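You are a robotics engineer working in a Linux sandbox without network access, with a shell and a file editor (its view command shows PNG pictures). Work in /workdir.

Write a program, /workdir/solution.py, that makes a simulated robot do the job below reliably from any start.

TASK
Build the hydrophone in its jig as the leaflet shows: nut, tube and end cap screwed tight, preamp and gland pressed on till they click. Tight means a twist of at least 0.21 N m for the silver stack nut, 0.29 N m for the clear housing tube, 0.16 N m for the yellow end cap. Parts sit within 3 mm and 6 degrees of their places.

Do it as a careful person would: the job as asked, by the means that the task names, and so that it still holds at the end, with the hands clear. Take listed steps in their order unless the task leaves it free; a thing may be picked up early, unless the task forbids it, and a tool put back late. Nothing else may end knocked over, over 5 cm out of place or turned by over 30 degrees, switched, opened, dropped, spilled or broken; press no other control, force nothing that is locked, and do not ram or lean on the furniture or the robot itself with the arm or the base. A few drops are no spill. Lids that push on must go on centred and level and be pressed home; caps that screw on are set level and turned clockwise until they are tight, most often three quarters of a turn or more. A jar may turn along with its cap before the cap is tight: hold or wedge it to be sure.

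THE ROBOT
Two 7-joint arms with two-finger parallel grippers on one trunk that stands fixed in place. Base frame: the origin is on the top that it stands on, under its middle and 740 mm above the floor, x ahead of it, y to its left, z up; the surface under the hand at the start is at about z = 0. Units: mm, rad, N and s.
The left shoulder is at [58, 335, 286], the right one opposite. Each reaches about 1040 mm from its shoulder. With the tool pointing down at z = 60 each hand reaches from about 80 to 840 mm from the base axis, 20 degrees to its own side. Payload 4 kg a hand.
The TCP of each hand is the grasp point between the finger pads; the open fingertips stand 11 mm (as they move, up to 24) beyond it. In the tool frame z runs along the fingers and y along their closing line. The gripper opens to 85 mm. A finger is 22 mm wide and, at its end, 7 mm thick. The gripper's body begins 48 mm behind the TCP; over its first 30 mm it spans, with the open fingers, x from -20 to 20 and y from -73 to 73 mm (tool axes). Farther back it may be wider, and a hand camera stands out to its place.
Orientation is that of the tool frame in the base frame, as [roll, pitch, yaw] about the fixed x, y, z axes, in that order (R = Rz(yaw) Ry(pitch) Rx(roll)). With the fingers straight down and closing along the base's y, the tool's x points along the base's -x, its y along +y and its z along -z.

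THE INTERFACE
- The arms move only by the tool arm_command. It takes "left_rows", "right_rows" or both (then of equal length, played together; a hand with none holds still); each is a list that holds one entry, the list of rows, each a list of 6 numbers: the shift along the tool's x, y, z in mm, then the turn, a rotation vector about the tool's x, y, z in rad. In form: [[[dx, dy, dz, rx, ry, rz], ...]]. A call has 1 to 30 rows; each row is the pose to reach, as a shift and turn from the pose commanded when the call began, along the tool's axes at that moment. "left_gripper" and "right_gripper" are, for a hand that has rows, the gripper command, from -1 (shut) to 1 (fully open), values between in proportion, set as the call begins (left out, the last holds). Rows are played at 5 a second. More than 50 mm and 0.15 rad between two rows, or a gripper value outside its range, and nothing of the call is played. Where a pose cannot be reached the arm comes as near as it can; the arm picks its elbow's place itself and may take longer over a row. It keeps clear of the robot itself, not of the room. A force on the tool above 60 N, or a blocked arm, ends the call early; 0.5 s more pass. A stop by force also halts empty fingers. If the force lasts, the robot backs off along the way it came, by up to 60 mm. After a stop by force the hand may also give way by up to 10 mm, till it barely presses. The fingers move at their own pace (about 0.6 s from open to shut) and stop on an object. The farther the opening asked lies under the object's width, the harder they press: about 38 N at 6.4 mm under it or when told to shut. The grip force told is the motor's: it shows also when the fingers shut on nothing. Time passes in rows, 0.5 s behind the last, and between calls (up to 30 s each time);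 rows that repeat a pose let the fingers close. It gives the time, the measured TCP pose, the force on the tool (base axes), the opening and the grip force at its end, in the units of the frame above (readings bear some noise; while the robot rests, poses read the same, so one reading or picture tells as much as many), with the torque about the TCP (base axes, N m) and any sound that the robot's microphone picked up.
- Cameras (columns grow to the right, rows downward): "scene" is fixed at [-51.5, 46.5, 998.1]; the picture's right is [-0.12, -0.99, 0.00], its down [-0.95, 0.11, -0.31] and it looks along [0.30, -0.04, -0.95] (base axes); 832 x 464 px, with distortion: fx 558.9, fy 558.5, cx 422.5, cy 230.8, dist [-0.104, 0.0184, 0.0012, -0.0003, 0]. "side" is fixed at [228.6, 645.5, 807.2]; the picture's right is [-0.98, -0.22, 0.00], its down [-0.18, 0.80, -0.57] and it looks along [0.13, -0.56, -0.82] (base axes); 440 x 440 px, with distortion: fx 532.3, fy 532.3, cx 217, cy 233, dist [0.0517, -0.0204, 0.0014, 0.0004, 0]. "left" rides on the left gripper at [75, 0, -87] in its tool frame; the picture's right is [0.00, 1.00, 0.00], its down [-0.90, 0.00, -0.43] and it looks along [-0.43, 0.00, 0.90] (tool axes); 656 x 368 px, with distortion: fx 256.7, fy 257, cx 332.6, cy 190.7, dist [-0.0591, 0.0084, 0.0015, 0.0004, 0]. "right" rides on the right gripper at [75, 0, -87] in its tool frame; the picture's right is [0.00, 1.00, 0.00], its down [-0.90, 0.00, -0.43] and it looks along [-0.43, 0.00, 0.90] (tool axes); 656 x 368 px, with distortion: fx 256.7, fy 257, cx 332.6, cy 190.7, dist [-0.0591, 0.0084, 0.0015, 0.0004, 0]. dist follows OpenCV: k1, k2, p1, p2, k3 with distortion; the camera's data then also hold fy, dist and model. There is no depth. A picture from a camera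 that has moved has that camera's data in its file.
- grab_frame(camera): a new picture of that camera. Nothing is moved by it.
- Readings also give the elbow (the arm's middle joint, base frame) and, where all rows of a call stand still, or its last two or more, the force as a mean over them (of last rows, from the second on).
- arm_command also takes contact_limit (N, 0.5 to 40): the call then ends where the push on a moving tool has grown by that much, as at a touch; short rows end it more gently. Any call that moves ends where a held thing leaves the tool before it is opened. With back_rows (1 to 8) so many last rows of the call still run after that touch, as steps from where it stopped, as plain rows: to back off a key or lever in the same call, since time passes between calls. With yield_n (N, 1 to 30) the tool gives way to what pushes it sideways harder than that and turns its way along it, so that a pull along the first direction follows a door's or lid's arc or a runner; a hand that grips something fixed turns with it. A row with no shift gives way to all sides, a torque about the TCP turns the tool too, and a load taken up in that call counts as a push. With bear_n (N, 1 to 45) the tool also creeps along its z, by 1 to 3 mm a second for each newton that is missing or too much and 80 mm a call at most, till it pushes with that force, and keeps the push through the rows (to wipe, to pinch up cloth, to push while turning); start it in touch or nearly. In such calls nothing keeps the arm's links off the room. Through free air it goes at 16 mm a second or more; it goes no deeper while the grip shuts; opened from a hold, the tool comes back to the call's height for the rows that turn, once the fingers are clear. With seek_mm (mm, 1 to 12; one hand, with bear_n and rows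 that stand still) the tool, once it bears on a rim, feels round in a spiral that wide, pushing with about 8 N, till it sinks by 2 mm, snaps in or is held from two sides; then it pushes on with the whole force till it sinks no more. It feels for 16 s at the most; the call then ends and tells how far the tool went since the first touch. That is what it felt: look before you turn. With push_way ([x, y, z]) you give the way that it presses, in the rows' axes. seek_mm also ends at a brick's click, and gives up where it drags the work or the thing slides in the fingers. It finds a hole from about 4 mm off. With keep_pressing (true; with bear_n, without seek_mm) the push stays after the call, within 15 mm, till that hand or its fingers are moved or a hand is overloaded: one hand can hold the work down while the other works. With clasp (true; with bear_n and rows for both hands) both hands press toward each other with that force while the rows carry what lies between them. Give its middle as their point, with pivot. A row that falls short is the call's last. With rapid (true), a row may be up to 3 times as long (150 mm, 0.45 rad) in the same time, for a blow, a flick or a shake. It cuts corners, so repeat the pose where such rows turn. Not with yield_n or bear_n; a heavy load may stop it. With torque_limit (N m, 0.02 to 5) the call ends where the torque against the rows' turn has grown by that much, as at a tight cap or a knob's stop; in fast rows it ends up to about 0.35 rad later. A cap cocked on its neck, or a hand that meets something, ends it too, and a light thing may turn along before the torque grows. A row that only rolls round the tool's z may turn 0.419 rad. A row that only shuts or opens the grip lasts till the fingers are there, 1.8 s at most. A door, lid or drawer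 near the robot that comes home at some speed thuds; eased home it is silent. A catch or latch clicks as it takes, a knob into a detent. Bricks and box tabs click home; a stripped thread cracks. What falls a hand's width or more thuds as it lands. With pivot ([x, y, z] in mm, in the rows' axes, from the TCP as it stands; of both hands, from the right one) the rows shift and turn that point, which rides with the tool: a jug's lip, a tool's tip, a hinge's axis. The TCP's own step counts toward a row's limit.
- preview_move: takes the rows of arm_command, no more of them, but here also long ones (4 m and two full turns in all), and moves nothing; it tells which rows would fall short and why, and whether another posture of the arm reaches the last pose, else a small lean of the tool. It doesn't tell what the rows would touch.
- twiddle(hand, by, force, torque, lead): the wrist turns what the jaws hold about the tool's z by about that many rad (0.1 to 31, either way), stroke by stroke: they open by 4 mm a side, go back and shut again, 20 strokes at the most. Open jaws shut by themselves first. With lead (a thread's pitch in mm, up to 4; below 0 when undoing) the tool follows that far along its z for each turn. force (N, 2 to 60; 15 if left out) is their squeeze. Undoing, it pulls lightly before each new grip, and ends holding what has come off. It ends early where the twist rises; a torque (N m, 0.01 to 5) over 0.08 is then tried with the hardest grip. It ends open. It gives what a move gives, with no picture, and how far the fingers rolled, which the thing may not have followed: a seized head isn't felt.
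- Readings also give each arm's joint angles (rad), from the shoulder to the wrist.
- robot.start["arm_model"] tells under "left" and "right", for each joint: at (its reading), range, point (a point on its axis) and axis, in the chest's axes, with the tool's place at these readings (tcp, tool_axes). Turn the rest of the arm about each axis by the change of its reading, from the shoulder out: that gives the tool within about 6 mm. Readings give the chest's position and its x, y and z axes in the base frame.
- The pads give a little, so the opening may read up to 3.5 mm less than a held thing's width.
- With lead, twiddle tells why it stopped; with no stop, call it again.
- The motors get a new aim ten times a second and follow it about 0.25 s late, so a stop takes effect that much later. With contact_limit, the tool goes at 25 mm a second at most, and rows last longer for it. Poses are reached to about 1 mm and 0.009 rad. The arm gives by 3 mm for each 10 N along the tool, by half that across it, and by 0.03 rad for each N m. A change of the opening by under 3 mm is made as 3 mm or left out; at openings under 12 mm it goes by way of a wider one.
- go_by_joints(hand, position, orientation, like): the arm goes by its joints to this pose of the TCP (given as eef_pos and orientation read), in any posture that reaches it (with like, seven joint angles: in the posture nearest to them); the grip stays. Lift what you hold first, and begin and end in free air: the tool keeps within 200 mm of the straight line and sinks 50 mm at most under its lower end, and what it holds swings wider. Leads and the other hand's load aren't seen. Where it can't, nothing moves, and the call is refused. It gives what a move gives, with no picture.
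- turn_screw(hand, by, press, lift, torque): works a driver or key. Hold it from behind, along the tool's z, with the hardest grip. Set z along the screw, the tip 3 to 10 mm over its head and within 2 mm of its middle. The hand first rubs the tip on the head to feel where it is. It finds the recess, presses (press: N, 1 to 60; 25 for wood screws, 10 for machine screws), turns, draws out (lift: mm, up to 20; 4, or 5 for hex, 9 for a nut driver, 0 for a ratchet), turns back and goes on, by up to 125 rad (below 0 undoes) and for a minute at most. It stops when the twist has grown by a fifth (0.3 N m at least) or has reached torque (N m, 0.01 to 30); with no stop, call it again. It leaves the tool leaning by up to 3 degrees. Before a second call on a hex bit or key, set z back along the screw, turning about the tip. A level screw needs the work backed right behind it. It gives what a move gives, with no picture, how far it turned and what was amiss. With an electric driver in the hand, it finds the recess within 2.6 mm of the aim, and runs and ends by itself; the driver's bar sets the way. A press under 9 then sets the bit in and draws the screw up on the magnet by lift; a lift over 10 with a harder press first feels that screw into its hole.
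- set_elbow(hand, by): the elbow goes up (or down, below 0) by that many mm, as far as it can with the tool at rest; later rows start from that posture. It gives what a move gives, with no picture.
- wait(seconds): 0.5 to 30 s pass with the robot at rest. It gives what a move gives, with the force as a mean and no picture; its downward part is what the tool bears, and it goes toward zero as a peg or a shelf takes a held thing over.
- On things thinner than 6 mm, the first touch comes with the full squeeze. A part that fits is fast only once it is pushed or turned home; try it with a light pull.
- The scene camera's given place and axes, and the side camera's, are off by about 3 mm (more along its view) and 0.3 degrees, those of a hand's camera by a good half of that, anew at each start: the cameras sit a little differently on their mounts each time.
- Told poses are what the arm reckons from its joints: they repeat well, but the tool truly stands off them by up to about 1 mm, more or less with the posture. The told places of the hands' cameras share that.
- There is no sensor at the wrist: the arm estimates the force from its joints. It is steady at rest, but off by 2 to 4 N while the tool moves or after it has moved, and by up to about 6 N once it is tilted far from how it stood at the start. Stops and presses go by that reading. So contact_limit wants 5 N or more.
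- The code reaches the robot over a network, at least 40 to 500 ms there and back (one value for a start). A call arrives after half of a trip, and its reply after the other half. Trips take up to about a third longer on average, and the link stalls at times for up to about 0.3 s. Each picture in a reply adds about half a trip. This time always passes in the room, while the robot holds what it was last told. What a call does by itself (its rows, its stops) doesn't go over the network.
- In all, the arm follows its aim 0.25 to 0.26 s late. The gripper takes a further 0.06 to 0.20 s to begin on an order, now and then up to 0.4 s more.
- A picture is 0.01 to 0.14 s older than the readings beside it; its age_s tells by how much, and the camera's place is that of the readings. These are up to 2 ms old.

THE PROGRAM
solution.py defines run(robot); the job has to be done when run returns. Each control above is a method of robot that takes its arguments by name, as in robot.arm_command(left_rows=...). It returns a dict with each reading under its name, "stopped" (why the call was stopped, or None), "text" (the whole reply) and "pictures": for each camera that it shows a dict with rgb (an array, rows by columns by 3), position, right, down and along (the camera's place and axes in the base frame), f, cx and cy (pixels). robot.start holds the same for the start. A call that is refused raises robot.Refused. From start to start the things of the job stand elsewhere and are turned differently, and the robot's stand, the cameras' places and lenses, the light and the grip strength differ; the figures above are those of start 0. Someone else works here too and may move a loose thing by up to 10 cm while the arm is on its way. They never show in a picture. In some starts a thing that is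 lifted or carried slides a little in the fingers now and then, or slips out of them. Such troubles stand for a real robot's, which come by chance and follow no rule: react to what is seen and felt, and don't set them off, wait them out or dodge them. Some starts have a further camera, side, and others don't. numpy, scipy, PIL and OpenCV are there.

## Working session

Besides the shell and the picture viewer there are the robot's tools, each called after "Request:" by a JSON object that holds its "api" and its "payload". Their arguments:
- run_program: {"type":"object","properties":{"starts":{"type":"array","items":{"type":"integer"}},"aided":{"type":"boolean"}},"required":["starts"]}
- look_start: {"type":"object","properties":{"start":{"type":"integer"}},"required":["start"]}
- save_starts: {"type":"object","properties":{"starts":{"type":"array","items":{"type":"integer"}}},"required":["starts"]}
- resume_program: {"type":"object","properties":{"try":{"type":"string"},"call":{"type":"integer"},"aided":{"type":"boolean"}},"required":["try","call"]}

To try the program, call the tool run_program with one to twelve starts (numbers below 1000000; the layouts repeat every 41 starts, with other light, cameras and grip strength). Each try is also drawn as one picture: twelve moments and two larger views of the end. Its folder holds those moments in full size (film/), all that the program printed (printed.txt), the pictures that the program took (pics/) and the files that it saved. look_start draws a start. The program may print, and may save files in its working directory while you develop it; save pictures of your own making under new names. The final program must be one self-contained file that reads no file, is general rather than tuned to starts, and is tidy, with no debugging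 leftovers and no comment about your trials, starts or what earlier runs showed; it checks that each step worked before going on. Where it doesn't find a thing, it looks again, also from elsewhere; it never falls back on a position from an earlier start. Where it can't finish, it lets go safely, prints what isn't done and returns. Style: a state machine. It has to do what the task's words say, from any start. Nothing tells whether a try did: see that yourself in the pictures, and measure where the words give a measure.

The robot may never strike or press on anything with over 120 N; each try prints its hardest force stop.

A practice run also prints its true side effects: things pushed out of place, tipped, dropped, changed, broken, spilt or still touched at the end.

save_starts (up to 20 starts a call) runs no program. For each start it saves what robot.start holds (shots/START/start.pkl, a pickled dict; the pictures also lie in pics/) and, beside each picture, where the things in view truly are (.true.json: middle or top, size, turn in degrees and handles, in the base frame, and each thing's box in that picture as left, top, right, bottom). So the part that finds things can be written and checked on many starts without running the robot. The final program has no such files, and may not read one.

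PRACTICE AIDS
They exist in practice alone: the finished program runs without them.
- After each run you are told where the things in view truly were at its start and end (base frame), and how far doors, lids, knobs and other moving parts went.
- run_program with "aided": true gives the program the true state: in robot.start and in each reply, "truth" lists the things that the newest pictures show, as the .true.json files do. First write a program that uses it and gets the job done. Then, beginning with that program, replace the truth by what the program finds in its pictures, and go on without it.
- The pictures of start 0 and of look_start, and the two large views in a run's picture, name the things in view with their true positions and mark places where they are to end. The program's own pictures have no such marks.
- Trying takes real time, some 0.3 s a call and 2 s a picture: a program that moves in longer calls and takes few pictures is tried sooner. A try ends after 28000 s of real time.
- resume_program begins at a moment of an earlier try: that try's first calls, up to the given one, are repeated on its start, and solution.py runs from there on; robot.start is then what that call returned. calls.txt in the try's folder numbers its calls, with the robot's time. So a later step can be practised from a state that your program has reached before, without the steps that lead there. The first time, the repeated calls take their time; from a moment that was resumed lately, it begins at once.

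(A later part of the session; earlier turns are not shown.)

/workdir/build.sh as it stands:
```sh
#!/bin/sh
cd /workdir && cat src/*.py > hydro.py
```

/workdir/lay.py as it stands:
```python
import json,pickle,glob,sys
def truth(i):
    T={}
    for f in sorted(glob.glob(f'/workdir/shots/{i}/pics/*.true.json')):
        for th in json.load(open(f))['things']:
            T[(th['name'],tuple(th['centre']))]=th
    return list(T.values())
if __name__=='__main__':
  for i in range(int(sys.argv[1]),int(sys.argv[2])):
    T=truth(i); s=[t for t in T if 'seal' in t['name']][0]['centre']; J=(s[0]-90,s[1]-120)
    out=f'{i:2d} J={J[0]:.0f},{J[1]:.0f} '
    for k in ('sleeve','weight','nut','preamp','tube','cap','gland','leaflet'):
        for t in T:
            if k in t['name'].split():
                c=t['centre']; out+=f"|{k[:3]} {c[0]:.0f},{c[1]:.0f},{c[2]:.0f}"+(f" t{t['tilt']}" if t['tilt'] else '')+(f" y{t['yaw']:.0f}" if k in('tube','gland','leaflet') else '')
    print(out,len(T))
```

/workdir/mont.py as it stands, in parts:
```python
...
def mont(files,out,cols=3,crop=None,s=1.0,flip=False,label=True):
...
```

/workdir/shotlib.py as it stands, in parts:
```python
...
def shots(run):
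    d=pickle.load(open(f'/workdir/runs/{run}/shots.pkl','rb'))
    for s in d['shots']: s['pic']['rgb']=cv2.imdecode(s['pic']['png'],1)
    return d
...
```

```bash
cd /workdir && cat src/f_sight.py src/g_eyes.py src/h_hands.py
```

```text
# ---------------------------------------------------------------- pictures, and shapes in them

@dataclass(frozen=True)
class Paint:
    """A range of colours. Hue (degrees) and depth are polar coordinates of (log R/G, log B/G)."""
    hue: tuple = (-360, 360)
    depth: tuple = (-1, 9)
    light: tuple = (-99, 999)
    glares: bool = False


PAINTS = {"board": Paint((-180, -140), (0.22, 0.6), (30, 999)),
          "red": Paint((-27, 12), (0.35, 9)),
          "blue": Paint((105, 172), (0.3, 9)),
          "green": Paint((-172, -115), (0.6, 9)),
          "yellow": Paint((-102, -72), (0.65, 9), glares=True),
          "brass": Paint((-118, -64), (0.55, 1.25), glares=True),
          "copper": Paint((-66, -28), (0.52, 9), glares=True),
          "cream": Paint((-150, -65), (0.06, 0.33), (55, 999), glares=True),
          "silver": Paint(depth=(-1, 0.17), light=(25, 999), glares=True),
          "clear": Paint(depth=(-1, 0.28), light=(45, 999)),
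          "black": Paint(depth=(-1, 0.38), light=(-99, 68))}
BOARD_COLOUR = vec(80, 120, 103)


def within(values, limits, softness):
    return np.clip(np.minimum(values - limits[0], limits[1] - values) / softness + 0.5, 0, 1)


def joined(pairs):
    return [np.concatenate(column) for column in zip(*pairs)]


class Shape:
    """What a camera sees of a round thing, or of a flat one with corners, in the thing's own frame."""
    CELL = 0.25

    def __init__(self, bands=(), corners=()):
        self.bands = bands
        section = np.array([c for band in bands for c in band.corners()] + [(np.hypot(*c[:2]), c[2]) for c in corners])
        self.size = math.hypot(2 * section[:, 0].max(), np.ptp(section[:, 1]))
        self.spacing = math.sqrt(self.size) / 2.4
        joints = Counter((corner, band.paint) for band in bands for corner in band.corners())
        circles = [hoop(r, h, self.spacing) for r, h in {c for (c, _), count in joints.items() if count == 1} if r]
        self.creases = joined([(points, np.cross(UP, outward)) for points, outward in circles]
                              + [stroke(a, b, self.spacing) for a, b in zip(corners, corners[1:] + corners[:1])])
        self.origin = vec(-1, section[:, 1].min() - 1)
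        solid = np.zeros(((section.max(0) - self.origin) / self.CELL + 5).astype(int)[::-1], np.uint8)
        for band in bands:
            cv2.fillPoly(solid, [np.round((band.corners() - self.origin) / self.CELL).astype(int)], 1)
        self.solid = cv2.erode(solid, np.ones((3, 3), np.uint8)).astype(bool)

    @cached_property
    def skin(self):
        """Points on the faces, with their normals and paints."""
        patches = []
        for band in self.bands:
            for share in (0.3, 0.7):
                for height, outer, normal in ((band.low, band.outer, -UP), (band.high, band.outer - band.taper, UP)):
                    points, outward = hoop(band.inner + share * (outer - band.inner), height, 2 * self.spacing)
                    patches.append((points, 0 * outward + normal, [band.paint] * len(points)))
                points, outward = hoop(band.outer - share * band.taper, band.low + share * (band.high - band.low),
                                       2 * self.spacing * min(1, 12 / (band.high - band.low)))
                if band.paint != "silver":      # its flanks mirror what is round it
                    patches.append((points, outward, [band.paint] * len(points)))
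        return joined(patches)

    def exposed(self, points, eye):
        """Which of the points the thing itself does not hide."""
        steps = np.r_[0.7, 1.5, np.arange(2.5, self.size if self.bands else 0, 1.8)]
        probes = points[:, None] + unit(eye - points)[:, None] * steps[:, None]
        cells = (np.stack([np.hypot(probes[..., 0], probes[..., 1]), probes[..., 2]], -1) - self.origin) / self.CELL
        column, row = (np.clip(cells[..., i] + 0.5, 0, self.solid.shape[1 - i] - 1).astype(int) for i in (0, 1))
        return ~self.solid[row, column].any(1)

    def edges(self, eye):
        """Points on the creases and flanks that show from the eye, and the edge's direction at each."""
        lines = [self.creases]
        for band in self.bands:
            share = (eye[2] - band.low) / (band.high - band.low)
            cosine = (band.outer - share * band.taper) / max(np.hypot(*eye[:2]), 1e-3)
            for side in (1, -1) if abs(cosine) < 1 else ():
                outward = heading(bearing(eye) + side * math.acos(cosine))
                lines.append(stroke(*(r * outward + UP * h for r, h in band.corners()[1:3]), self.spacing))
        points, directions = joined(lines)
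        shown = self.exposed(points, eye) & (np.abs((unit(eye - points) * directions).sum(1)) < 0.93)
        return points[shown], directions[shown]

    def faces(self, eye):
        """Points on the faces that show from the eye, and their paints."""
        points, normals, paints = self.skin
        shown = (unit(eye - points) * normals).sum(1) > 0.35
        shown[shown] = self.exposed(points[shown], eye)
        return points[shown], paints[shown]


@cache
def shape_of(kind):
    return Shape(kind.bands)


class View:
    """A picture, with the pose of its camera and with the places where something hides the bench."""

    def __init__(self, picture, camera, white):
        self.camera = camera
        self.focal = vec(picture["f"], picture.get("fy", picture["f"]))
        self.middle = vec(picture["cx"], picture["cy"]) - 0.5
        self.lens = vec(*picture.get("dist", [0] * 5))
        self.rgb = cv2.GaussianBlur((picture["rgb"] * white).astype(np.float32), (0, 0), 0.5)
        self.glare = picture["rgb"][..., 1] > 225
        self.clear = np.zeros(self.rgb.shape[:2], np.float32)
        self.clear[3:-3, 3:-3] = 1
        self.layers = {}

    def project(self, points):
        local = self.camera.to_local(points)
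        flat = local[..., :2] / np.maximum(local[..., 2:], 1)
        square = (flat ** 2).sum(-1, keepdims=True)
        k1, k2, p1, p2, k3 = self.lens
        held = np.minimum(square, 2.6)
        skew = 2 * flat * (flat @ vec(p2, p1))[..., None] + square * vec(p2, p1)
        return (flat * (1 + held * (k1 + held * (k2 + held * k3))) + skew * (square < 2.6)) * self.focal + self.middle

    def point_at(self, pixel, z):
        """Where the pixel's ray comes to that height."""
        flat = cv2.undistortPoints((pixel - self.middle).reshape(1, 1, 2) / self.focal, np.eye(3), self.lens)
        ray = self.camera.axes @ np.r_[flat.ravel(), 1]
        return self.camera.at + ray * (z - self.camera.at[2]) / min(ray[2], -1e-3)

    def scale(self, point):
        """Pixels to the millimetre at that point."""
        return self.focal[0] / max(self.camera.to_local(point)[2], 1)

    @staticmethod
    def sample(layer, pixels):
        pixels = np.clip(pixels, -9, 9999).astype(np.float32)
        values = cv2.remap(layer, pixels.reshape(len(pixels), -1, 2), None, cv2.INTER_LINEAR)
        return values.reshape(pixels.shape[:-1] + layer.shape[2:])

    def shows(self, points):
        return self.sample(self.clear, self.project(points)) > 0.99

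    def hide(self, points):
        """Marks what lies behind a convex body as hidden."""
        points = points[self.camera.to_local(points)[:, 2] > 5]
        if len(points):
            corners = np.clip(self.project(points), -5000, 5000).astype(np.int32)
            cv2.fillConvexPoly(self.clear, cv2.convexHull(corners), 0)

    @cached_property
    def colours(self):
        red, green, blue = cv2.split(np.log(self.rgb + 8))
        return np.degrees(np.arctan2(blue - green, red - green)), np.hypot(red - green, blue - green), self.rgb.max(2)

    def paint(self, name):
        """How well each pixel matches that paint, from 0 to 1."""
        if name not in self.layers:
            paint, (hue, depth, light) = PAINTS[name], self.colours
            likeness = within(hue, paint.hue, 10) * within(depth, paint.depth, 0.12) * within(light, paint.light, 30)
            self.layers[name] = np.maximum(likeness, self.glare * np.float32(0.6 * paint.glares))
        return self.layers[name]

    def grain(self, coarseness):
        """The edges at that coarseness, as complex numbers at twice the angle of their normals; 1 long if distinct."""
        if coarseness not in self.layers:
            soft = cv2.GaussianBlur(self.rgb, (0, 0), 0.6 * coarseness)
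            gain = coarseness / 4 / (soft.mean(2, keepdims=True) + 30)
            gx, gy = (cv2.Sobel(soft, cv2.CV_32F, 1 - i, i) * gain for i in (0, 1))
            strength = cv2.dilate((gx ** 2 + gy ** 2).sum(2), np.ones((2 * coarseness + 1,) * 2, np.uint8))
            self.layers[coarseness] = ((gx + 1j * gy) ** 2).sum(2).astype(np.complex64) / (strength + 0.008)
        return self.layers[coarseness]

    def outline(self, shape, pose):
        """The shape's edges in the picture: points in space, their pixels and their normals there."""
        points, directions = shape.edges(pose.to_local(self.camera.at))
        points = pose.to_world(points)
        pixels = self.project(points)
        along = unit(self.project(points + 0.2 * directions @ pose.axes.T) - pixels)
        return points, pixels, along[:, ::-1] * vec(1, -1)

    def edge_offsets(self, pixels, normals, reach):
        """How far along each normal the nearest edge lies, and how distinct that edge is."""
        ticks = np.arange(-reach - 1, reach + 1.1, 0.5)
        probes = pixels[:, None] + ticks[:, None] * normals[:, None]
        along = (normals[:, ::-1] * vec(1, -1))[:, None]
        colours = sum(self.sample(self.rgb, probes + side * along) for side in (-0.8, 0, 0.8)) / 3
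        slopes = np.linalg.norm(colours[:, 2:] - colours[:, :-2], axis=2)
        before, peak, after = slopes[:, :-2], slopes[:, 1:-1], slopes[:, 2:]
        merits = np.sqrt(peak) * ((peak >= before) & (peak > after)) * np.exp(-(ticks[2:-2] / reach) ** 2)
        best = (np.arange(len(pixels)), merits.argmax(1))
        nudge = 0.25 * (after - before)[best] / np.maximum((2 * peak - before - after)[best], 1e-3)
        contrast = peak[best] / (colours.mean((1, 2)) + 30)
        return ticks[2:-2][best[1]] + nudge, np.clip(contrast / 0.08 - 0.25, 0, 1) * (merits[best] > 0)


def match(view, shape, pose, reach=0, coarseness=1):
    """Slides the shape over the picture; gives its best score and the pixel where its middle then lies."""
    ticks = np.arange(-round(reach / coarseness), round(reach / coarseness) + 1) * coarseness
    height, width = view.clear.shape

    def share(layer, pixels, weights, doubt):
        columns, rows = (np.clip(np.round(pixels[:, i]).astype(int) + ticks[:, None], 0, size - 1)
                         for i, size in enumerate((width, height)))
        cells = rows[:, None] * width + columns
        clear = view.clear.take(cells)
        total = ((layer.take(cells) * clear) @ weights.astype(layer.dtype)).real.clip(0)
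        return (total + doubt / 2) / (np.maximum(clear.sum(2), 0.75 * len(pixels)) + doubt)

    _, pixels, normals = view.outline(shape, pose)
    scores = share(view.grain(coarseness), pixels, (normals @ [1, -1j]) ** 2, 0)
    if shape.bands:
        points, paints = shape.faces(pose.to_local(view.camera.at))
        for paint in set(paints):
            chosen = paints == paint
            pixels = view.project(pose.to_world(points[chosen]))
            scores *= share(view.paint(paint), pixels, np.ones(len(pixels)), 1) ** math.sqrt(chosen.mean())
    row, column = np.unravel_index(scores.argmax(), scores.shape)
    return scores[row, column], view.project(pose.at) + ticks[[column, row]]


def fit(views, shape, pose, spread, expected=None, frame=np.eye(3), reaches=(3, 2, 1.5, 1.5)):
    """Draws the shape onto the edges in the pictures. It is expected near a pose, within the spread:
    three shifts and three turns along the frame's axes."""
    expected = expected or pose
    for reach in reaches:
        slopes, offsets, weights = [np.zeros((0, 6))], [[]], [[]]
        for view in views:
            points, pixels, normals = view.outline(shape, pose)
            offset, distinct = view.edge_offsets(pixels, normals, reach)
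            moves = np.concatenate([frame.T[:, None] + 0 * points, np.cross(frame.T[:, None], points - pose.at) / 50])
            slopes.append(((view.project(points + moves) - pixels) * normals).sum(2).T * vec(1, 1, 1, 50, 50, 50))
            offsets.append(offset)
            weights.append(distinct * view.shows(points) * 80 / len(points))
        slopes, offsets, weights = (np.concatenate(column) for column in (slopes, offsets, weights))
        drift = np.r_[(pose.at - expected.at) @ frame, rotvec_of(pose.axes @ expected.axes.T) @ frame]
        step = np.zeros(6)
        for tolerance in (reach / 2, reach / 3, reach / 4):
            trusted = slopes.T * weights / (1 + ((offsets - slopes @ step) / tolerance) ** 2) ** 2
            step = np.linalg.solve(trusted @ slopes + np.diag(spread ** -2), trusted @ offsets - drift / spread ** 2)
        pose = Pose(pose.at + frame @ step[:3], turn(frame @ step[3:]) @ pose.axes)
    return pose


# ---------------------------------------------------------------- finding things

FOOT = (Band("silver", PLATE_TOP, BOSS_TOP, 0, 22), Band("silver", BOSS_TOP, ROD_TOP, 0, 3))
PLATE = tuple(vec(36 * x, 36 * y, PLATE_TOP) for x, y in ((1, 1), (-1, 1), (-1, -1), (1, -1)))
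LEVEL = vec(1e-4, 1e-4, 1e-4)


@cache
def work_shape(done):
    """The foot with the parts that are on it after so many steps."""
    return Shape(FOOT + tuple(band.lifted(step.home) for step in STEPS[:done] for band in step.kind.bands), PLATE)


def corrected(camera, mount):
    """The camera's true pose, from the told one and the error of its mount (a shift and a turn)."""
    return Pose(camera.to_world(mount[:3]), camera.axes @ turn(mount[3:]))


def landmarks():
    """The foot and the rings on their holders: each one's shape, place beside the rod, and the height of its top."""
    marks = [(work_shape(0), 0 * UP, PLATE_TOP)]
    for x, y in PEDESTALS:
        kind = PIEZO if y > 0 else COPPER
        marks.append((shape_of(kind), vec(x, y, HOLDER_TOP + kind.half), kind.half))
    return marks


def calibrate(views, jig):
    """Finds the error of a hand camera's mount and the place of the rod, from views of the board."""
    marks, told = landmarks(), [view.camera for view in views]
    unknowns = np.r_[np.zeros(6), jig[:2], np.zeros(2 * len(marks) - 2)]
    spread = np.r_[3, 3, 4, [0.008] * 3, 20, 20, [0.3] * (2 * len(marks) - 2)]
    start = unknowns.copy()

    def settle(values):
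        for view, camera in zip(views, told):
            view.camera = corrected(camera, values[:6])
        shifts = values[6:8] + np.r_[0, 0, values[8:]].reshape(-1, 2)
        return [place + np.r_[shift, 0] for (_, place, _), shift in zip(marks, shifts)]

    def misses(values):
        places = settle(values)
        errors = [view.project(places[i] + UP * marks[i][2]) - pixel for view, i, pixel in sightings]
        return np.r_[np.ravel(errors) / 0.25, (values - start) / spread]

    for reach in (14, 2):
        sightings = []
        for (i, place), view in product(enumerate(settle(unknowns)), views):
            shape, _, top = marks[i]
            pose = Pose(place, np.eye(3))
            if view.shows(view.outline(shape, pose)[0]).mean() > 0.9:
                score, pixel = match(view, shape, pose, reach, 1 + (reach > 5))
                pose = Pose(view.point_at(pixel, place[2]), pose.axes)
                pose = fit([view], shape, pose, np.r_[3, 3, 1e-3, LEVEL])
                if score > 0.25:
                    sightings.append((view, i, view.project(pose.at + UP * top)))
        result = least_squares(misses, unknowns, loss="soft_l1", x_scale=spread)
        unknowns = result.x
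    settle(unknowns)
    errors = np.linalg.norm(result.fun[:2 * len(sightings)].reshape(-1, 2), axis=1) * 0.25
    return unknowns[:6], np.r_[unknowns[6:8], 0], errors, sightings, unknowns[8:]


def attitudes(kind):
    """The directions that a loose part's axis may have, the likeliest first."""
    lying = [heading(rad(azimuth)) for azimuth in range(0, 180 if kind.either_way else 360, 12)]
    if kind.half > kind.radius:
        return [UP] + lying
    standing = [UP] + [unit(UP + 0.4 * heading(rad(azimuth))) for azimuth in range(0, 360, 45)]
    return standing + lying[::2] + ([] if kind.either_way else [-UP])


def seen_at(view, part, pixel):
    """The part at its own height, shifted till its middle is seen at that pixel."""
    return replace(part, at=view.point_at(pixel, part.at[2]))


def coarseness(view, part):
    return int(np.clip(round(shape_of(part.kind).size * view.scale(part.at) / 32), 1, 6))


def likelihood(part):
    """How likely a loose part is to lie like this."""
    tilt = min(part.tilt, math.pi - part.tilt) if part.kind.either_way else part.tilt
    if tilt < rad(1) or part.kind.half > part.kind.radius:
        return 1.0
    return 0.85 if tilt < rad(45) else 0.7


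def ways_to_rest(bench, view, part):
    """The part as it may rest where the view shows it; near the board's edge there are several ways."""
    pixel, ways = view.project(part.at), {}
    for height, shift in product((0, BOARD_TOP), (0 * UP, vec(4, 4, 0), vec(-4, -4, 0), vec(4, -4, 0), vec(-4, 4, 0))):
        depth = part.kind.half if abs(part.axis[2]) > 0.45 else part.kind.radius
        laid = bench.laid(replace(part, at=view.point_at(pixel, height + depth) + shift))
        ways[round(laid.at[2]), round(laid.axis[2], 1)] = laid
    return [seen_at(view, way, pixel) for way in ways.values()]


def refine(bench, views, part):
    """Fits a loose part to the pictures, of which the last shows it where it is given.
    Returns how well it matches them, and the part."""
    shape, rough = shape_of(part.kind), coarseness(views[-1], part)

    def fitted(guess, leeway, tilt):
        pose = fit(views, shape, guess.pose, vec(6, 6, leeway, tilt, tilt, tilt),
                   reaches=(2 * rough + 1, rough + 2, 3, 2, 2, 1.5))
        return Part(part.kind, pose.at, pose.axes[:, 2])

    options = [fitted(way, 1.5, 0.1) for way in ways_to_rest(bench, views[-1], part)]
    if abs(options[0].axis[2]) > math.cos(rad(25)):
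        flat = replace(options[0], axis=UP * np.sign(part.axis[2]))
        options = [option for option in options if angle_between(option.axis, flat.axis) > rad(7)]
        options += [replace(fitted(way, 0.5, 1e-4), axis=flat.axis) for way in ways_to_rest(bench, views[-1], flat)]
    scores = [np.mean([match(view, shape, p.pose)[0] for view in views]) * likelihood(p) for p in options]
    return max(scores), options[np.argmax(scores)]


def seeds(bench, view, kind, around, radius):
    """Pixels worth a closer look: patches of the part's paint or, for a grey part, the dark spot of its hole."""
    cell, paint = 2.0, kind.bands[0].paint
    low = np.maximum(around[:2] - radius, bench.jig[:2] + TABLE_FROM)
    high = np.minimum(around[:2] + radius, bench.jig[:2] + TABLE_TO)
    grid = np.stack(np.meshgrid(*(np.arange(a, b, cell) for a, b in zip(low, high)), [PLATE_TOP]), -1)[:, :, 0]
    pixels = view.project(grid)
    free = view.sample(view.clear, pixels) * (np.abs(grid - bench.jig)[..., :2].max(-1) > 50)
    disc = cv2.getStructuringElement(cv2.MORPH_ELLIPSE, (2 * round(kind.radius / cell) + 3,) * 2)
    heat = cv2.filter2D(view.sample(view.paint(paint), pixels) * free, -1, disc / disc.sum())
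    heat = cv2.GaussianBlur(heat, (0, 0), 1.5)
    if paint == "silver":
        light = np.log(view.sample(view.colours[2], pixels) + 10)
        heat *= cv2.GaussianBlur(cv2.morphologyEx(light, cv2.MORPH_BLACKHAT, np.ones((7, 7), np.uint8)), (0, 0), 1) * 2
    for _ in range(8):
        _, peak, _, (column, row) = cv2.minMaxLoc(heat)
        if peak < 0.13:
            return
        yield grid[row, column]
        cv2.circle(heat, (column, row), int(max(1.6 * kind.radius, 16) / cell), 0, -1)


def spot(bench, view, kind, around, radius):
    """What looks like that kind of part within the radius round a place: each with its score, the best first."""
    shape, anchor = shape_of(kind), (kind.bands[0].low + kind.bands[0].high) / 2
    found = []
    for seed in seeds(bench, view, kind, around, radius):
        guesses = []
        for axis in attitudes(kind):
            guess = bench.laid(Part(kind, seed - anchor * axis, axis))
            guess = seen_at(view, guess, view.project(seed - anchor * axis))
            reach = (0.5 * kind.radius + 4) * view.scale(seed)
            score, pixel = match(view, shape, guess.pose, reach, coarseness(view, guess))
            guesses.append((score * likelihood(guess), len(guesses), seen_at(view, guess, pixel)))
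            if score > 0.6:
                break
        best = [refine(bench, [view], guess) for score, _, guess in sorted(guesses)[-3:] if score > 0.12]
        found += sorted(best, key=lambda sighting: sighting[0])[-1:]
    return sorted(found, key=lambda sighting: -sighting[0])


# ---------------------------------------------------------------- both hands on the bench

PARKED = {side: Pose(vec(350, 420 * sign, 290), tool_axes(rad(-90 * sign))) for side, sign in SIDES.items()}
PARKED_JOINTS = [-0.28, 0.25, 0.0, 1.75, 0.0, 1.15, -1.29]


class Hands:
    """Moves the two arms about the bench, one at a time, while the other waits at its side."""

    def __init__(self, robot):
        self.readings = dict(robot.start)
        self.arms = {side: Arm(robot, side, self.readings) for side in SIDES}
        self.bench = None

    def other(self, arm):
        return next(other for other in self.arms.values() if other is not arm)

    def tools(self):
        return {side: arm.aim for side, arm in self.arms.items()}

    def parked_links(self):
        """For each arm, the other one as it stands when it waits."""
        return {side: links(other, PARKED[other], posture(other, PARKED[other].at, PARKED[other].axes).elbow)
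                for side, other in zip(SIDES, reversed(SIDES))}

    def unwind(self, arm):
        """Takes the arm to its waiting place by its joints, whatever posture it is in."""
        pose = PARKED[arm.side]
        arm.call("go_by_joints", hand=arm.side, position=pose.at.tolist(), like=PARKED_JOINTS,
                 orientation=Rotation.from_matrix(pose.axes).as_euler("xyz").tolist())
        arm.aim = arm.pose

    def park(self, arm):
        if np.linalg.norm(arm.aim.at - PARKED[arm.side].at) > 10 and not self.move(arm, PARKED[arm.side]):
            arm.run([arm.aim.moved(UP * max(PARKED[arm.side].at[2] - arm.aim.at[2], 1))])
            self.unwind(arm)

    def travel(self, arm, goal, load=None, opening=None):
        """Takes the hand to the goal after the other has made room; tells whether there was a way."""
        self.park(self.other(arm))
        if self.move(arm, goal, load, opening):
            return True
        for yaw in (90, 180, 270):
            halfway = Pose(vec(370, 200 * SIDES[arm.side], 280), tool_axes(rad(yaw)))
            if any(self.routes(arm, halfway, goal, load)) and self.move(arm, halfway, load):
                return self.move(arm, goal, load, opening)
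        return False

    def routes(self, arm, start, goal, load):
        points = hand_envelope() if load is None else np.vstack([hand_envelope(), load.points()])
        other = self.other(arm)
        obstacles = self.bench.travel_obstacles() + links(other.side, other.pose, vec(*other.read("elbow")))
        return find_routes(arm.side, start, goal, points, obstacles)

    def move(self, arm, goal, load=None, opening=None):
        for route in islice(self.routes(arm, arm.aim, goal, load), 3):
            if arm.can_follow(route):
                arm.run(route, 40 if load is None else 32, opening)
                self.raise_elbow(arm)
                return True
        return False

    def raise_elbow(self, arm):
        sag = posture(arm.side, arm.aim.at, arm.aim.axes).elbow[2] - arm.read("elbow")[2]
        if sag > 45:
            arm.call("set_elbow", hand=arm.side, by=float(sag))
```

```bash
cd /workdir; cat collect.py; cat vis.py; cat devkit.py; cat shotlib.py
```

```text
import sys,time; sys.path.insert(0,'/workdir')
from devkit import *
def run(robot):
    t0=time.time()
    H=Hands(robot); shots=[]
    def snap(cam,tag):
        r=robot.grab_frame(camera=cam); p=dict(r['pictures'][cam]); p['png']=cv2.imencode('.png',p.pop('rgb'))[1]
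        shots.append(dict(tag=tag,cam=cam,pic=p,rd={k:v for k,v in H.readings.items() if k not in('pictures','truth','arm_model','text')},truth=r.get('truth')))
        return r['truth']
    for a in H.arms.values():
        try: H.unwind(a)
        except Trouble as e: print('UNWIND',e)
    T=snap('scene','scene')+snap('left','park')+snap('right','park')
    T=list({(t['name'],tuple(t['centre'])):t for t in T}.values())
    s=[t for t in T if 'seal' in t['name']][0]['centre']; J=vec(s[0]-90,s[1]-120,0)
    b=H.bench=Bench(J,true_leaflet(T,J),robot.start['pictures']['scene']['position'],[true_part(t,J) for t in T if kind_of(t)])
    def go(a,p,tag,**k):
        try: ok=H.travel(a,p,**k)
        except Trouble as e: print('TROUBLE',tag,e); return False
        if not ok: print('NOWAY',tag,a.side,p.at.round())
        return ok
    for side,a in H.arms.items():
        az=bearing(J-shoulder(side))
        for k,(roll,z,off) in enumerate([(-45,150,75),(-45,175,0),(-135,175,0),(-225,175,0),(-315,175,0),(-225,150,75)]):
            R=tool_axes(az+SIDES[side]*rad(roll))
            if go(a,Pose(J+UP*z-R[:,0]*off,R),f'cal{k}'): snap(side,f'cal{k}')
        for kind in ((PIEZO,SLEEVE,SEAL,TUBE) if side=='left' else (COPPER,WEIGHT,NUT,PREAMP,CAP,GLAND)):
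            p=next((q for q in b.loose if q.kind is kind),None)
            if p is None: print('MISSING',kind.name); continue
            b.done=0; g=find_grasps(b,p,{side:a.aim},False)+find_grasps(b,p,{side:a.aim},True)
            g=next((x for x in g if has_room(x,b.obstacles(but=p),2)),None)
            v=next(view_poses(b,side,p.at,85,g.pose.axes if g else a.aim.axes),None)
            if v is not None and go(a,v,'look '+kind.name,opening=g.pinch.opening if g else 85): snap(side,'look '+kind.name)
            if g is not None and go(a,g.hover,'hover '+kind.name): snap(side,'hover '+kind.name)
            if g is None: print('no grasp',kind.name)
    H.park(a); snap('scene','end')
    pickle.dump(dict(J=J,shots=shots),open('shots.pkl','wb')); print('real',round(time.time()-t0),time.strftime('%X'))
from devkit import *; from shotlib import *; from mont import mont
def camera_of(p): return Pose(vec(*p['position']),np.column_stack([p['right'],p['down'],p['along']]))
def draw(view,items,crop=None,s=4,half=50):
    """items: (shape,pose). returns an enlarged BGR crop around crop (a 3D point)"""
    im=np.clip(view.rgb,0,255).astype(np.uint8)[:,:,::-1]
    if crop is None: x0=y0=0; im=cv2.resize(im,None,fx=s,fy=s,interpolation=cv2.INTER_CUBIC)
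    else:
        x0,y0=np.round(view.project(crop)).astype(int)-half
        im=cv2.resize(cv2.getRectSubPix(np.ascontiguousarray(im),(2*half+1,2*half+1),(float(x0+half),float(y0+half))),None,fx=s,fy=s,interpolation=cv2.INTER_CUBIC)
    for sh,po in items:
        for q in view.outline(sh,po)[1]:
            if np.abs(q).max()<3000: cv2.circle(im,tuple(np.round(((q-(x0,y0)+.5)*s-.5)*4).astype(int)),4 if s>2 else 2,(255,0,255),-1,cv2.LINE_AA,2)
    return im
def tool_of(s): return Pose(vec(*s['rd'][s['cam']+'_eef_pos']),Rotation.from_euler('xyz',s['rd'][s['cam']+'_orientation']).as_matrix())
def view_of(s,mount=np.zeros(6),white=np.ones(3)):
    v=View(s['pic'],corrected(camera_of(s['pic']),mount),white)
    if s['cam'] in SIDES:
        T=tool_of(s); f=finger_points(round(s['rd'][s['cam']+'_width']))
        for side in (1,-1): v.hide(T.to_world(f[f[:,1]*side>0]))
    return v
import os
MOUNTS=pickle.load(open('/workdir/mounts.pkl','rb')) if os.path.exists('/workdir/mounts.pkl') else {}
def cview(run,s): return view_of(s,MOUNTS[run,s['cam']][0] if s['cam'] in SIDES else np.zeros(6))
def rect(v,c,u,w,hu,hw,res):
    A,B=np.meshgrid(np.arange(-hu,hu,res),np.arange(hw,-hw,-res)); P=c+A[...,None]*u+B[...,None]*w
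    return np.ascontiguousarray(np.clip(255*(v.sample(v.rgb,v.project(P))/255)**0.7,0,255).astype(np.uint8)[:,:,::-1])
def whites(d):
    J=d['J']; out={}
    g=np.stack(np.meshgrid(np.arange(-130,155,10.),np.arange(-290,290,10.),[9.]),-1).reshape(-1,3)+J
    for s in d['shots']:
        if s['tag'] in('scene','cal1','cal2'):
            v=view_of(s); c=v.sample(v.rgb,v.project(g[v.shows(g)])); c=np.median(c[c[:,1]>c[:,0]*1.15],0)
            out[s['cam']]=BOARD_COLOUR/c*c[1]/BOARD_COLOUR[1]
    return out
def all_views(run):
    d=shots(run); W=whites(d)
    for s in d['shots']: s['view']=view_of(s,MOUNTS[run,s['cam']][0] if s['cam'] in SIDES else np.zeros(6),W[s['cam']])
    return d
KN={k.name:k for k in KINDS.values()}
def bench_of(d):
    T=sum([s['truth'] for s in d['shots'][:9]],[]); return Bench(d['J'],true_leaflet(T,d['J']),vec(0,0,900),[])
def hide_leaflet(v,b):
    g=np.stack(np.meshgrid([0],np.linspace(-212,212,9),np.linspace(-2,299,9)),-1).reshape(-1,3); v.hide(b.leaflet.to_world(g))
from hydro import *
import lay,pickle
KINDS={'seal':SEAL,'sleeve':SLEEVE,'piezo':PIEZO,'contact':COPPER,'weight':WEIGHT,'nut':NUT,'can':PREAMP,'tube':TUBE,'cap':CAP,'gland':GLAND}
def kind_of(t):
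    w=t['name'].split(); return KINDS.get(w[1] if w[-1]=='ring' else w[-1])
def true_part(t,J=None):
    k=kind_of(t); c=vec(*t['centre']); tilt=rad(t['tilt'])
    if t['tilt']<3: return Part(k,c,UP.copy())
    az=heading(rad(t['yaw']-90))
    if t['tilt']<45 and J is not None:
        d=c-J-vec(12,0,0); e=np.abs(d[:2])-vec(150,300); i=int(np.argmax(e)); az=np.eye(3)[i]*np.sign(d[i])
    return Part(k,c,az*math.sin(tilt)+UP*math.cos(tilt))
def true_bench(i):
    T=lay.truth(i); s=[t for t in T if 'seal' in t['name']][0]['centre']; J=vec(s[0]-90,s[1]-120,0)
    st=pickle.load(open(f'/workdir/shots/{i}/start.pkl','rb'))
    b=Bench(J,true_leaflet(T,J),st['pictures']['scene']['position'],[true_part(t,J) for t in T if kind_of(t)])
    return b
def true_leaflet(T,J):
    L=[t for t in T if 'leaflet' in t['name']]
    c,y=(at_height(L[0]['centre'],0),rad(L[0]['yaw']+90)) if L else (J+vec(280,0,0),0)
    return Pose(c-heading(y)*96.5,turn(UP*y)@turn(vec(0,LEAFLET_SLOPE,0)))
import pickle,cv2,numpy as np,glob
def shots(run):
    d=pickle.load(open(f'/workdir/runs/{run}/shots.pkl','rb'))
    for s in d['shots']: s['pic']['rgb']=cv2.imdecode(s['pic']['png'],1)
    return d
RUNS=[f'024_start{i}' for i in (0,7,13,17)]+[f'025_start{i}' for i in (42,43,44,45,46,47,49,50,51,52,53,54)]
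```

```bash
cd /workdir && cat t/spot.py; cat t/pl.py; cat t/cal.py; cat mont.py; ls runs; ls runs/025_start42; sed -n 1,200p exp.py
```

```text
from vis import *
import time,sys
GT=pickle.load(open('/workdir/gt.pkl','rb')); R={}; bad=[]
for run in RUNS[int(os.environ.get('A',0))::int(os.environ.get('N',1))]:
    d=all_views(run); b=bench_of(d); S=[s for s in d['shots'] if s['cam'] in SIDES]
    for i,s in enumerate(S):
        if s['tag'].split()[0] not in('look','hover'): continue
        k=KN[s['tag'].split(' ',1)[1]]; v=s['view']; hide_leaflet(v,b)
        G=[Part(k,at,ax) for n,at,ax,idx,t in GT[run] if n==k.name and i in idx]
        if not G: continue
        g=min(G,key=lambda p:np.linalg.norm(v.project(p.at)-((333,68) if 'look' in s['tag'] else (333,180))))
        t0=time.time(); F=spot(b,v,k,g.at+vec(3,2,0),120); dt=time.time()-t0
        near=[(sc,p) for sc,p in F if np.linalg.norm(p.at-g.at)<12]; others=[sc for sc,p in F if all(np.linalg.norm(p.at-q.at)>12 for q in G)]
        sc,p=near[0] if near else (0,None)
        e=np.linalg.norm(p.at-g.at) if p else 99; a=math.degrees(angle_between(p.axis,g.axis)) if p else 99
        if k.either_way: a=min(a,180-a)
        R.setdefault(k.name,[]).append((sc,max(others+[0]),e,a,dt))
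        if e>3 or a>8 or sc<max(others+[0])+.05:
            print(run,s['tag'],'score',round(sc,2),'other',round(max(others+[0]),2),'err',round(e,1),round(a),'tilt',round(math.degrees(g.tilt)))
            h=int(shape_of(k).size*v.scale(g.at)*0.6)+3
            bad.append(cv2.resize(draw(v,[(shape_of(k),p.pose)] if p else [],g.at,s=max(2,round(125/h)),half=h),(250,250)))
pickle.dump(R,open('/tmp/R'+os.environ.get('A','')+'.pkl','wb'))
for n,r in R.items() if os.environ.get('A')!='1' else ():
    r=np.array(r); print(f'{n:13s} n{len(r)} score min {r[:,0].min():.2f} q10 {np.quantile(r[:,0],.1):.2f} med {np.median(r[:,0]):.2f} | other max {r[:,1].max():.2f} med {np.median(r[:,1]):.2f} | err {np.median(r[:,2]):.2f} ang {np.median(r[:,3]):.1f} t {r[:,4].mean():.2f}')
if bad: mont(bad[:24],'v/a'+os.environ.get('A','')+'.png',cols=6)
import sys,time; sys.path.insert(0,'/workdir')
from hydro import *
from devkit import *
for i in range(int(sys.argv[1]),int(sys.argv[2])):
    b=true_bench(i); hands={s:Pose(vec(360,440*g,280),tool_axes(rad(60*g))) for s,g in SIDES.items()}
    out=f'{i:2d} '
    for k,st in enumerate(STEPS):
        b.done=k; t=time.time()
        p=next(q for q in b.loose if q.kind is st.kind)
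        r=next(plan_picks(b,p,hands,{}),None)
        if r is None: out+=f'[{st.kind.name[:4]} NONE]'
        else:
            g,tilt=r; ln=math.degrees(angle_between(g.pose.axes[:,2],-UP))
            out+=f"{st.kind.name[:3]}:{g.side[0]}"+(f'{ln:.0f}' if ln>1 else '')+('*' if g.pinch.opening-g.pinch.width<7.5 else '')+('' if tilt is None else '>U' if tilt==0 else '>L')+(f'({time.time()-t:.0f}s)' if time.time()-t>2 else '')+' '
        b.loose.remove(p)
    print(out,flush=True)
from vis import *
import time
out={}
np.set_printoptions(linewidth=200,suppress=True)
for run in RUNS:
    d=shots(run)
    for side in SIDES:
        S=[s for s in d['shots'] if s['cam']==side and s['tag'].startswith('cal')]
        V=[view_of(s) for s in S]; t0=time.time()
        m,J,e,sg,off=calibrate(V,d['J']+vec(3,-3,0))
        out[run,side]=(m,J)
        print(run[9:],side[0],m[:3].round(1),np.degrees(m[3:]).round(2),'J',(J-d['J'])[:2].round(2),'n',len(e),'foot',sum(i==0 for _,i,_ in sg),'med',np.median(e).round(2),'max',e.max().round(1),'foot err',np.mean([x for x,(_,i,_) in zip(e,sg) if i==0]).round(2),'off',np.abs(off).max().round(2),round(time.time()-t0,1))
pickle.dump(out,open('/workdir/mounts.pkl','wb'))
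import cv2,numpy as np,sys
def mont(files,out,cols=3,crop=None,s=1.0,flip=False,label=True):
    ims=[]
    for f in files:
        im=cv2.imread(f) if isinstance(f,str) else f
        if crop: im=im[crop[1]:crop[3],crop[0]:crop[2]]
        if flip: im=im[::-1,::-1]
        im=np.ascontiguousarray(cv2.resize(im,None,fx=s,fy=s,interpolation=cv2.INTER_CUBIC if s>1 else cv2.INTER_AREA))
        if label and isinstance(f,str): cv2.putText(im,f.split('/')[-1][:-4],(3,14),0,0.5,(255,0,255),1)
        ims.append(im)
    H=max(i.shape[0] for i in ims); W=max(i.shape[1] for i in ims)
    ims=[cv2.copyMakeBorder(i,0,H-i.shape[0],0,W-i.shape[1],0) for i in ims]
    while len(ims)%cols: ims.append(np.zeros_like(ims[0]))
    cv2.imwrite(out,np.vstack([np.hstack(ims[i:i+cols]) for i in range(0,len(ims),cols)]))
002_start0
003_start1
004_start1
005_start0
006_start18
007_start18
008_start18
009_start18
010_start18
011_start18
012_start1
013_start1
014_start1
015_start1
016_start1
017_start1
018_start1
019_start1
020_start1
021_start1
022_start1
023_start1
024_start0
024_start13
024_start17
024_start7
025_start42
025_start43
025_start44
025_start45
025_start46
025_start47
025_start49
025_start50
025_start51
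025_start52
025_start53
025_start54
calls.txt
film
film.png
pics
printed.txt
shots.pkl
solution.py
from hydro import *
from devlib import byname,brief
import pickle
class X:
    def __init__(s,robot):
        s.robot=robot; s.rd=dict(robot.start)
        if 'left_eef_pos' not in s.rd: s.rd.update(robot.wait(seconds=0.5))
        s.arm={h:Arm(robot,h,s.rd) for h in SIDES}; s.obs=[]
    def T(s,cam='scene'): return byname(s.robot.grab_frame(camera=cam)['truth'])
    def tr(s,k,cam='scene'): return [(t['centre'],t['yaw'],t['tilt']) for t in s.T(cam).get(k,[])]
    def setup(s,J):
        s.J=J
        n=vec(-0.891,0,0.454); ax=np.array([[0.454,0,0.891],[0,1,0],n*-1]).T
        s.obs=[Box.between((-200,-900,-50),(900,900,9)),Cylinder(J,J+UP*125,30),Box(Pose(J+vec(180,0,0)+ax[:,0]*150+ax[:,2]*10,ax),vec(150,260,10))]
    def go(s,h,at,axes,opening=None):
        a=s.arm[h]; goal=Pose(vec(*at),axes)
        if clearance(goal.to_world(hand_points(a.opening)),s.obs)<0: print('GOAL HITS',h,at); raise SystemExit
        r=plan_route(h,a.aim,goal,hand_points(a.opening),s.obs)
        if r is None: print('NO ROUTE',h,at,posture(h,goal)); raise SystemExit
        a.run(r,opening=opening)
    def park(s,h):
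        g=SIDES[h]; s.go(h,(360,g*440,280),tool_axes(rad(60*g)))
    def say(s,h,txt=''): print(txt,brief(s.rd,h),'el',s.rd[h+'_elbow'],'q7',s.rd[h+'_joint angles'][6])
    def snap(s,cam,name):
        r=s.robot.grab_frame(camera=cam); p=r['pictures'][cam]
        pickle.dump((p,{k:v for k,v in s.rd.items() if k not in('pictures','truth')},r.get('truth')),open(f'{name}.pkl','wb'))
        cv2.imwrite(f'{name}.png',p['rgb'][:,:,::-1])
```

```bash
cd /workdir && export OMP_NUM_THREADS=1 && ./build.sh && (timeout 500 python t/pl.py 0 10 > /tmp/pl0.txt 2>&1 & timeout 500 python t/pl.py 10 20 > /tmp/pl1.txt 2>&1; wait; cat /tmp/pl0.txt /tmp/pl1.txt)
```

```text
 0 sea:r38 sle:l24>U pie:l con:r pie:l con:r pie:r con:r pie:r tai:l sta:l pre:l12>U hou:l35*>U end:r cab:l24*>L 
 1 sea:r38 sle:l pie:l con:l pie:l con:l pie:l con:r pie:r tai:r sta:l pre:l hou:l24>U end:r cab:r 
 2 sea:l38 sle:l pie:l con:r pie:l con:r pie:l con:r pie:r tai:r sta:l pre:l hou:l12>U end:r cab:r 
 3 sea:r38 sle:r pie:l con:l pie:l con:l pie:l con:r pie:r tai:l sta:l pre:r hou:l24>U end:r cab:r 
 4 sea:r38 sle:r pie:l con:r pie:l con:r pie:l con:r pie:r tai:r sta:l pre:l hou:l35>U end:r cab:r15* 
 5 sea:r38 sle:l pie:l con:r pie:l con:l pie:l con:r pie:l tai:r sta:l pre:r hou:r35>U end:r cab:r 
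 6 sea:l38 sle:l pie:l con:r pie:l con:r pie:l con:r pie:r tai:l sta:r pre:l hou:l12>U end:r cab:r12*>L 
 7 sea:r38 sle:l pie:l con:r pie:l con:r pie:r con:r pie:r tai:r sta:l pre:l hou:l>L end:r cab:r 
 8 sea:l38 sle:l pie:l con:l pie:l con:l pie:l con:r pie:l tai:r24>U sta:r pre:l hou:l24>U end:l cab:r*>L 
 9 sea:l38 sle:l pie:l con:r pie:l con:l pie:r con:r pie:r tai:r sta:l pre:r24>U hou:l35>U end:r cab:r 
10 sea:l38 sle:l pie:l con:r pie:l con:l pie:l con:r pie:l tai:r sta:l pre:r24>U hou:l>U end:r11 cab:l12>L 
11 sea:l38 sle:l pie:l con:r pie:l con:r pie:r con:r pie:r tai:r12>U sta:l pre:r hou:r12>L end:r cab:l 
12 sea:l38 sle:l pie:l con:l pie:l con:l pie:l con:r pie:l tai:r35>U sta:r12>U pre:r hou:l35>U end:r cab:r 
13 sea:r38 sle:r pie:l con:l pie:l con:l pie:l con:r pie:l tai:r sta:r pre:r24>U hou:r35>U end:r cab:r 
14 sea:r38 sle:r pie:l con:r pie:l con:r pie:l con:r pie:r tai:l sta:r pre:r hou:l12>U end:r cab:r 
15 sea:r38 sle:l pie:l con:r pie:l con:r pie:l con:r pie:r tai:r sta:r pre:r hou:l35>U end:r cab:r 
16 sea:l38 sle:l35>U pie:l con:r pie:l con:r pie:l con:r pie:r tai:r23 sta:l pre:r hou:l24>U end:r cab:r 
17 sea:r38 sle:l35>U pie:l con:l pie:l con:l pie:l con:r pie:r tai:r sta:r35>U pre:r35>U hou:l35>U end:r cab:r 
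18 sea:r38 sle:l pie:l con:r pie:l con:r pie:l con:r pie:r tai:r sta:r pre:r hou:l24>U end:r cab:r 
19 sea:l38 sle:l24>U pie:l con:r pie:l con:r pie:r con:r pie:r tai:l25 sta:r pre:l hou:l12>U end:r cab:r 
```

```bash
cd /workdir && export OMP_NUM_THREADS=1 && python - <<'E'
from vis import *
ims=[]
for run in RUNS[4:10]:
    d=shots(run); ims.append(d['shots'][0]['pic']['rgb'][:,:,::-1])
mont(ims,'v/a.png',cols=2,s=1.0)
print([ (s['tag'],s['cam']) for s in d['shots']])
print(d['shots'][0]['pic'].keys())
print(d['shots'][0]['rd'].keys())
E
```

```text
[('scene', 'scene'), ('park', 'left'), ('park', 'right'), ('cal0', 'left'), ('cal1', 'left'), ('cal2', 'left'), ('cal3', 'left'), ('cal4', 'left'), ('cal5', 'left'), ('look piezo ring', 'left'), ('hover piezo ring', 'left'), ('look sleeve', 'left'), ('hover sleeve', 'left'), ('look seal ring', 'left'), ('hover seal ring', 'left'), ('hover housing tube', 'left'), ('cal0', 'right'), ('cal1', 'right'), ('cal2', 'right'), ('cal3', 'right'), ('cal4', 'right'), ('cal5', 'right'), ('look contact ring', 'right'), ('hover contact ring', 'right'), ('look tail weight', 'right'), ('hover tail weight', 'right'), ('look stack nut', 'right'), ('hover stack nut', 'right'), ('look preamp', 'right'), ('hover preamp', 'right'), ('look end cap', 'right'), ('hover end cap', 'right'), ('look cable gland', 'right'), ('hover cable gland', 'right'), ('end', 'scene')]
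dict_keys(['position', 'right', 'down', 'along', 'f', 'cx', 'cy', 'fy', 'dist', 'model', 'age_s', 'png', 'rgb'])
dict_keys(['stopped', 't', 'left_eef_pos', 'left_orientation', 'left_contact_force', 'left_moment', 'left_width', 'left_grip_force', 'left_joint angles', 'left_elbow', 'right_eef_pos', 'right_orientation', 'right_contact_force', 'right_moment', 'right_width', 'right_grip_force', 'right_joint angles', 'right_elbow', 'chest position', 'chest axes'])
```

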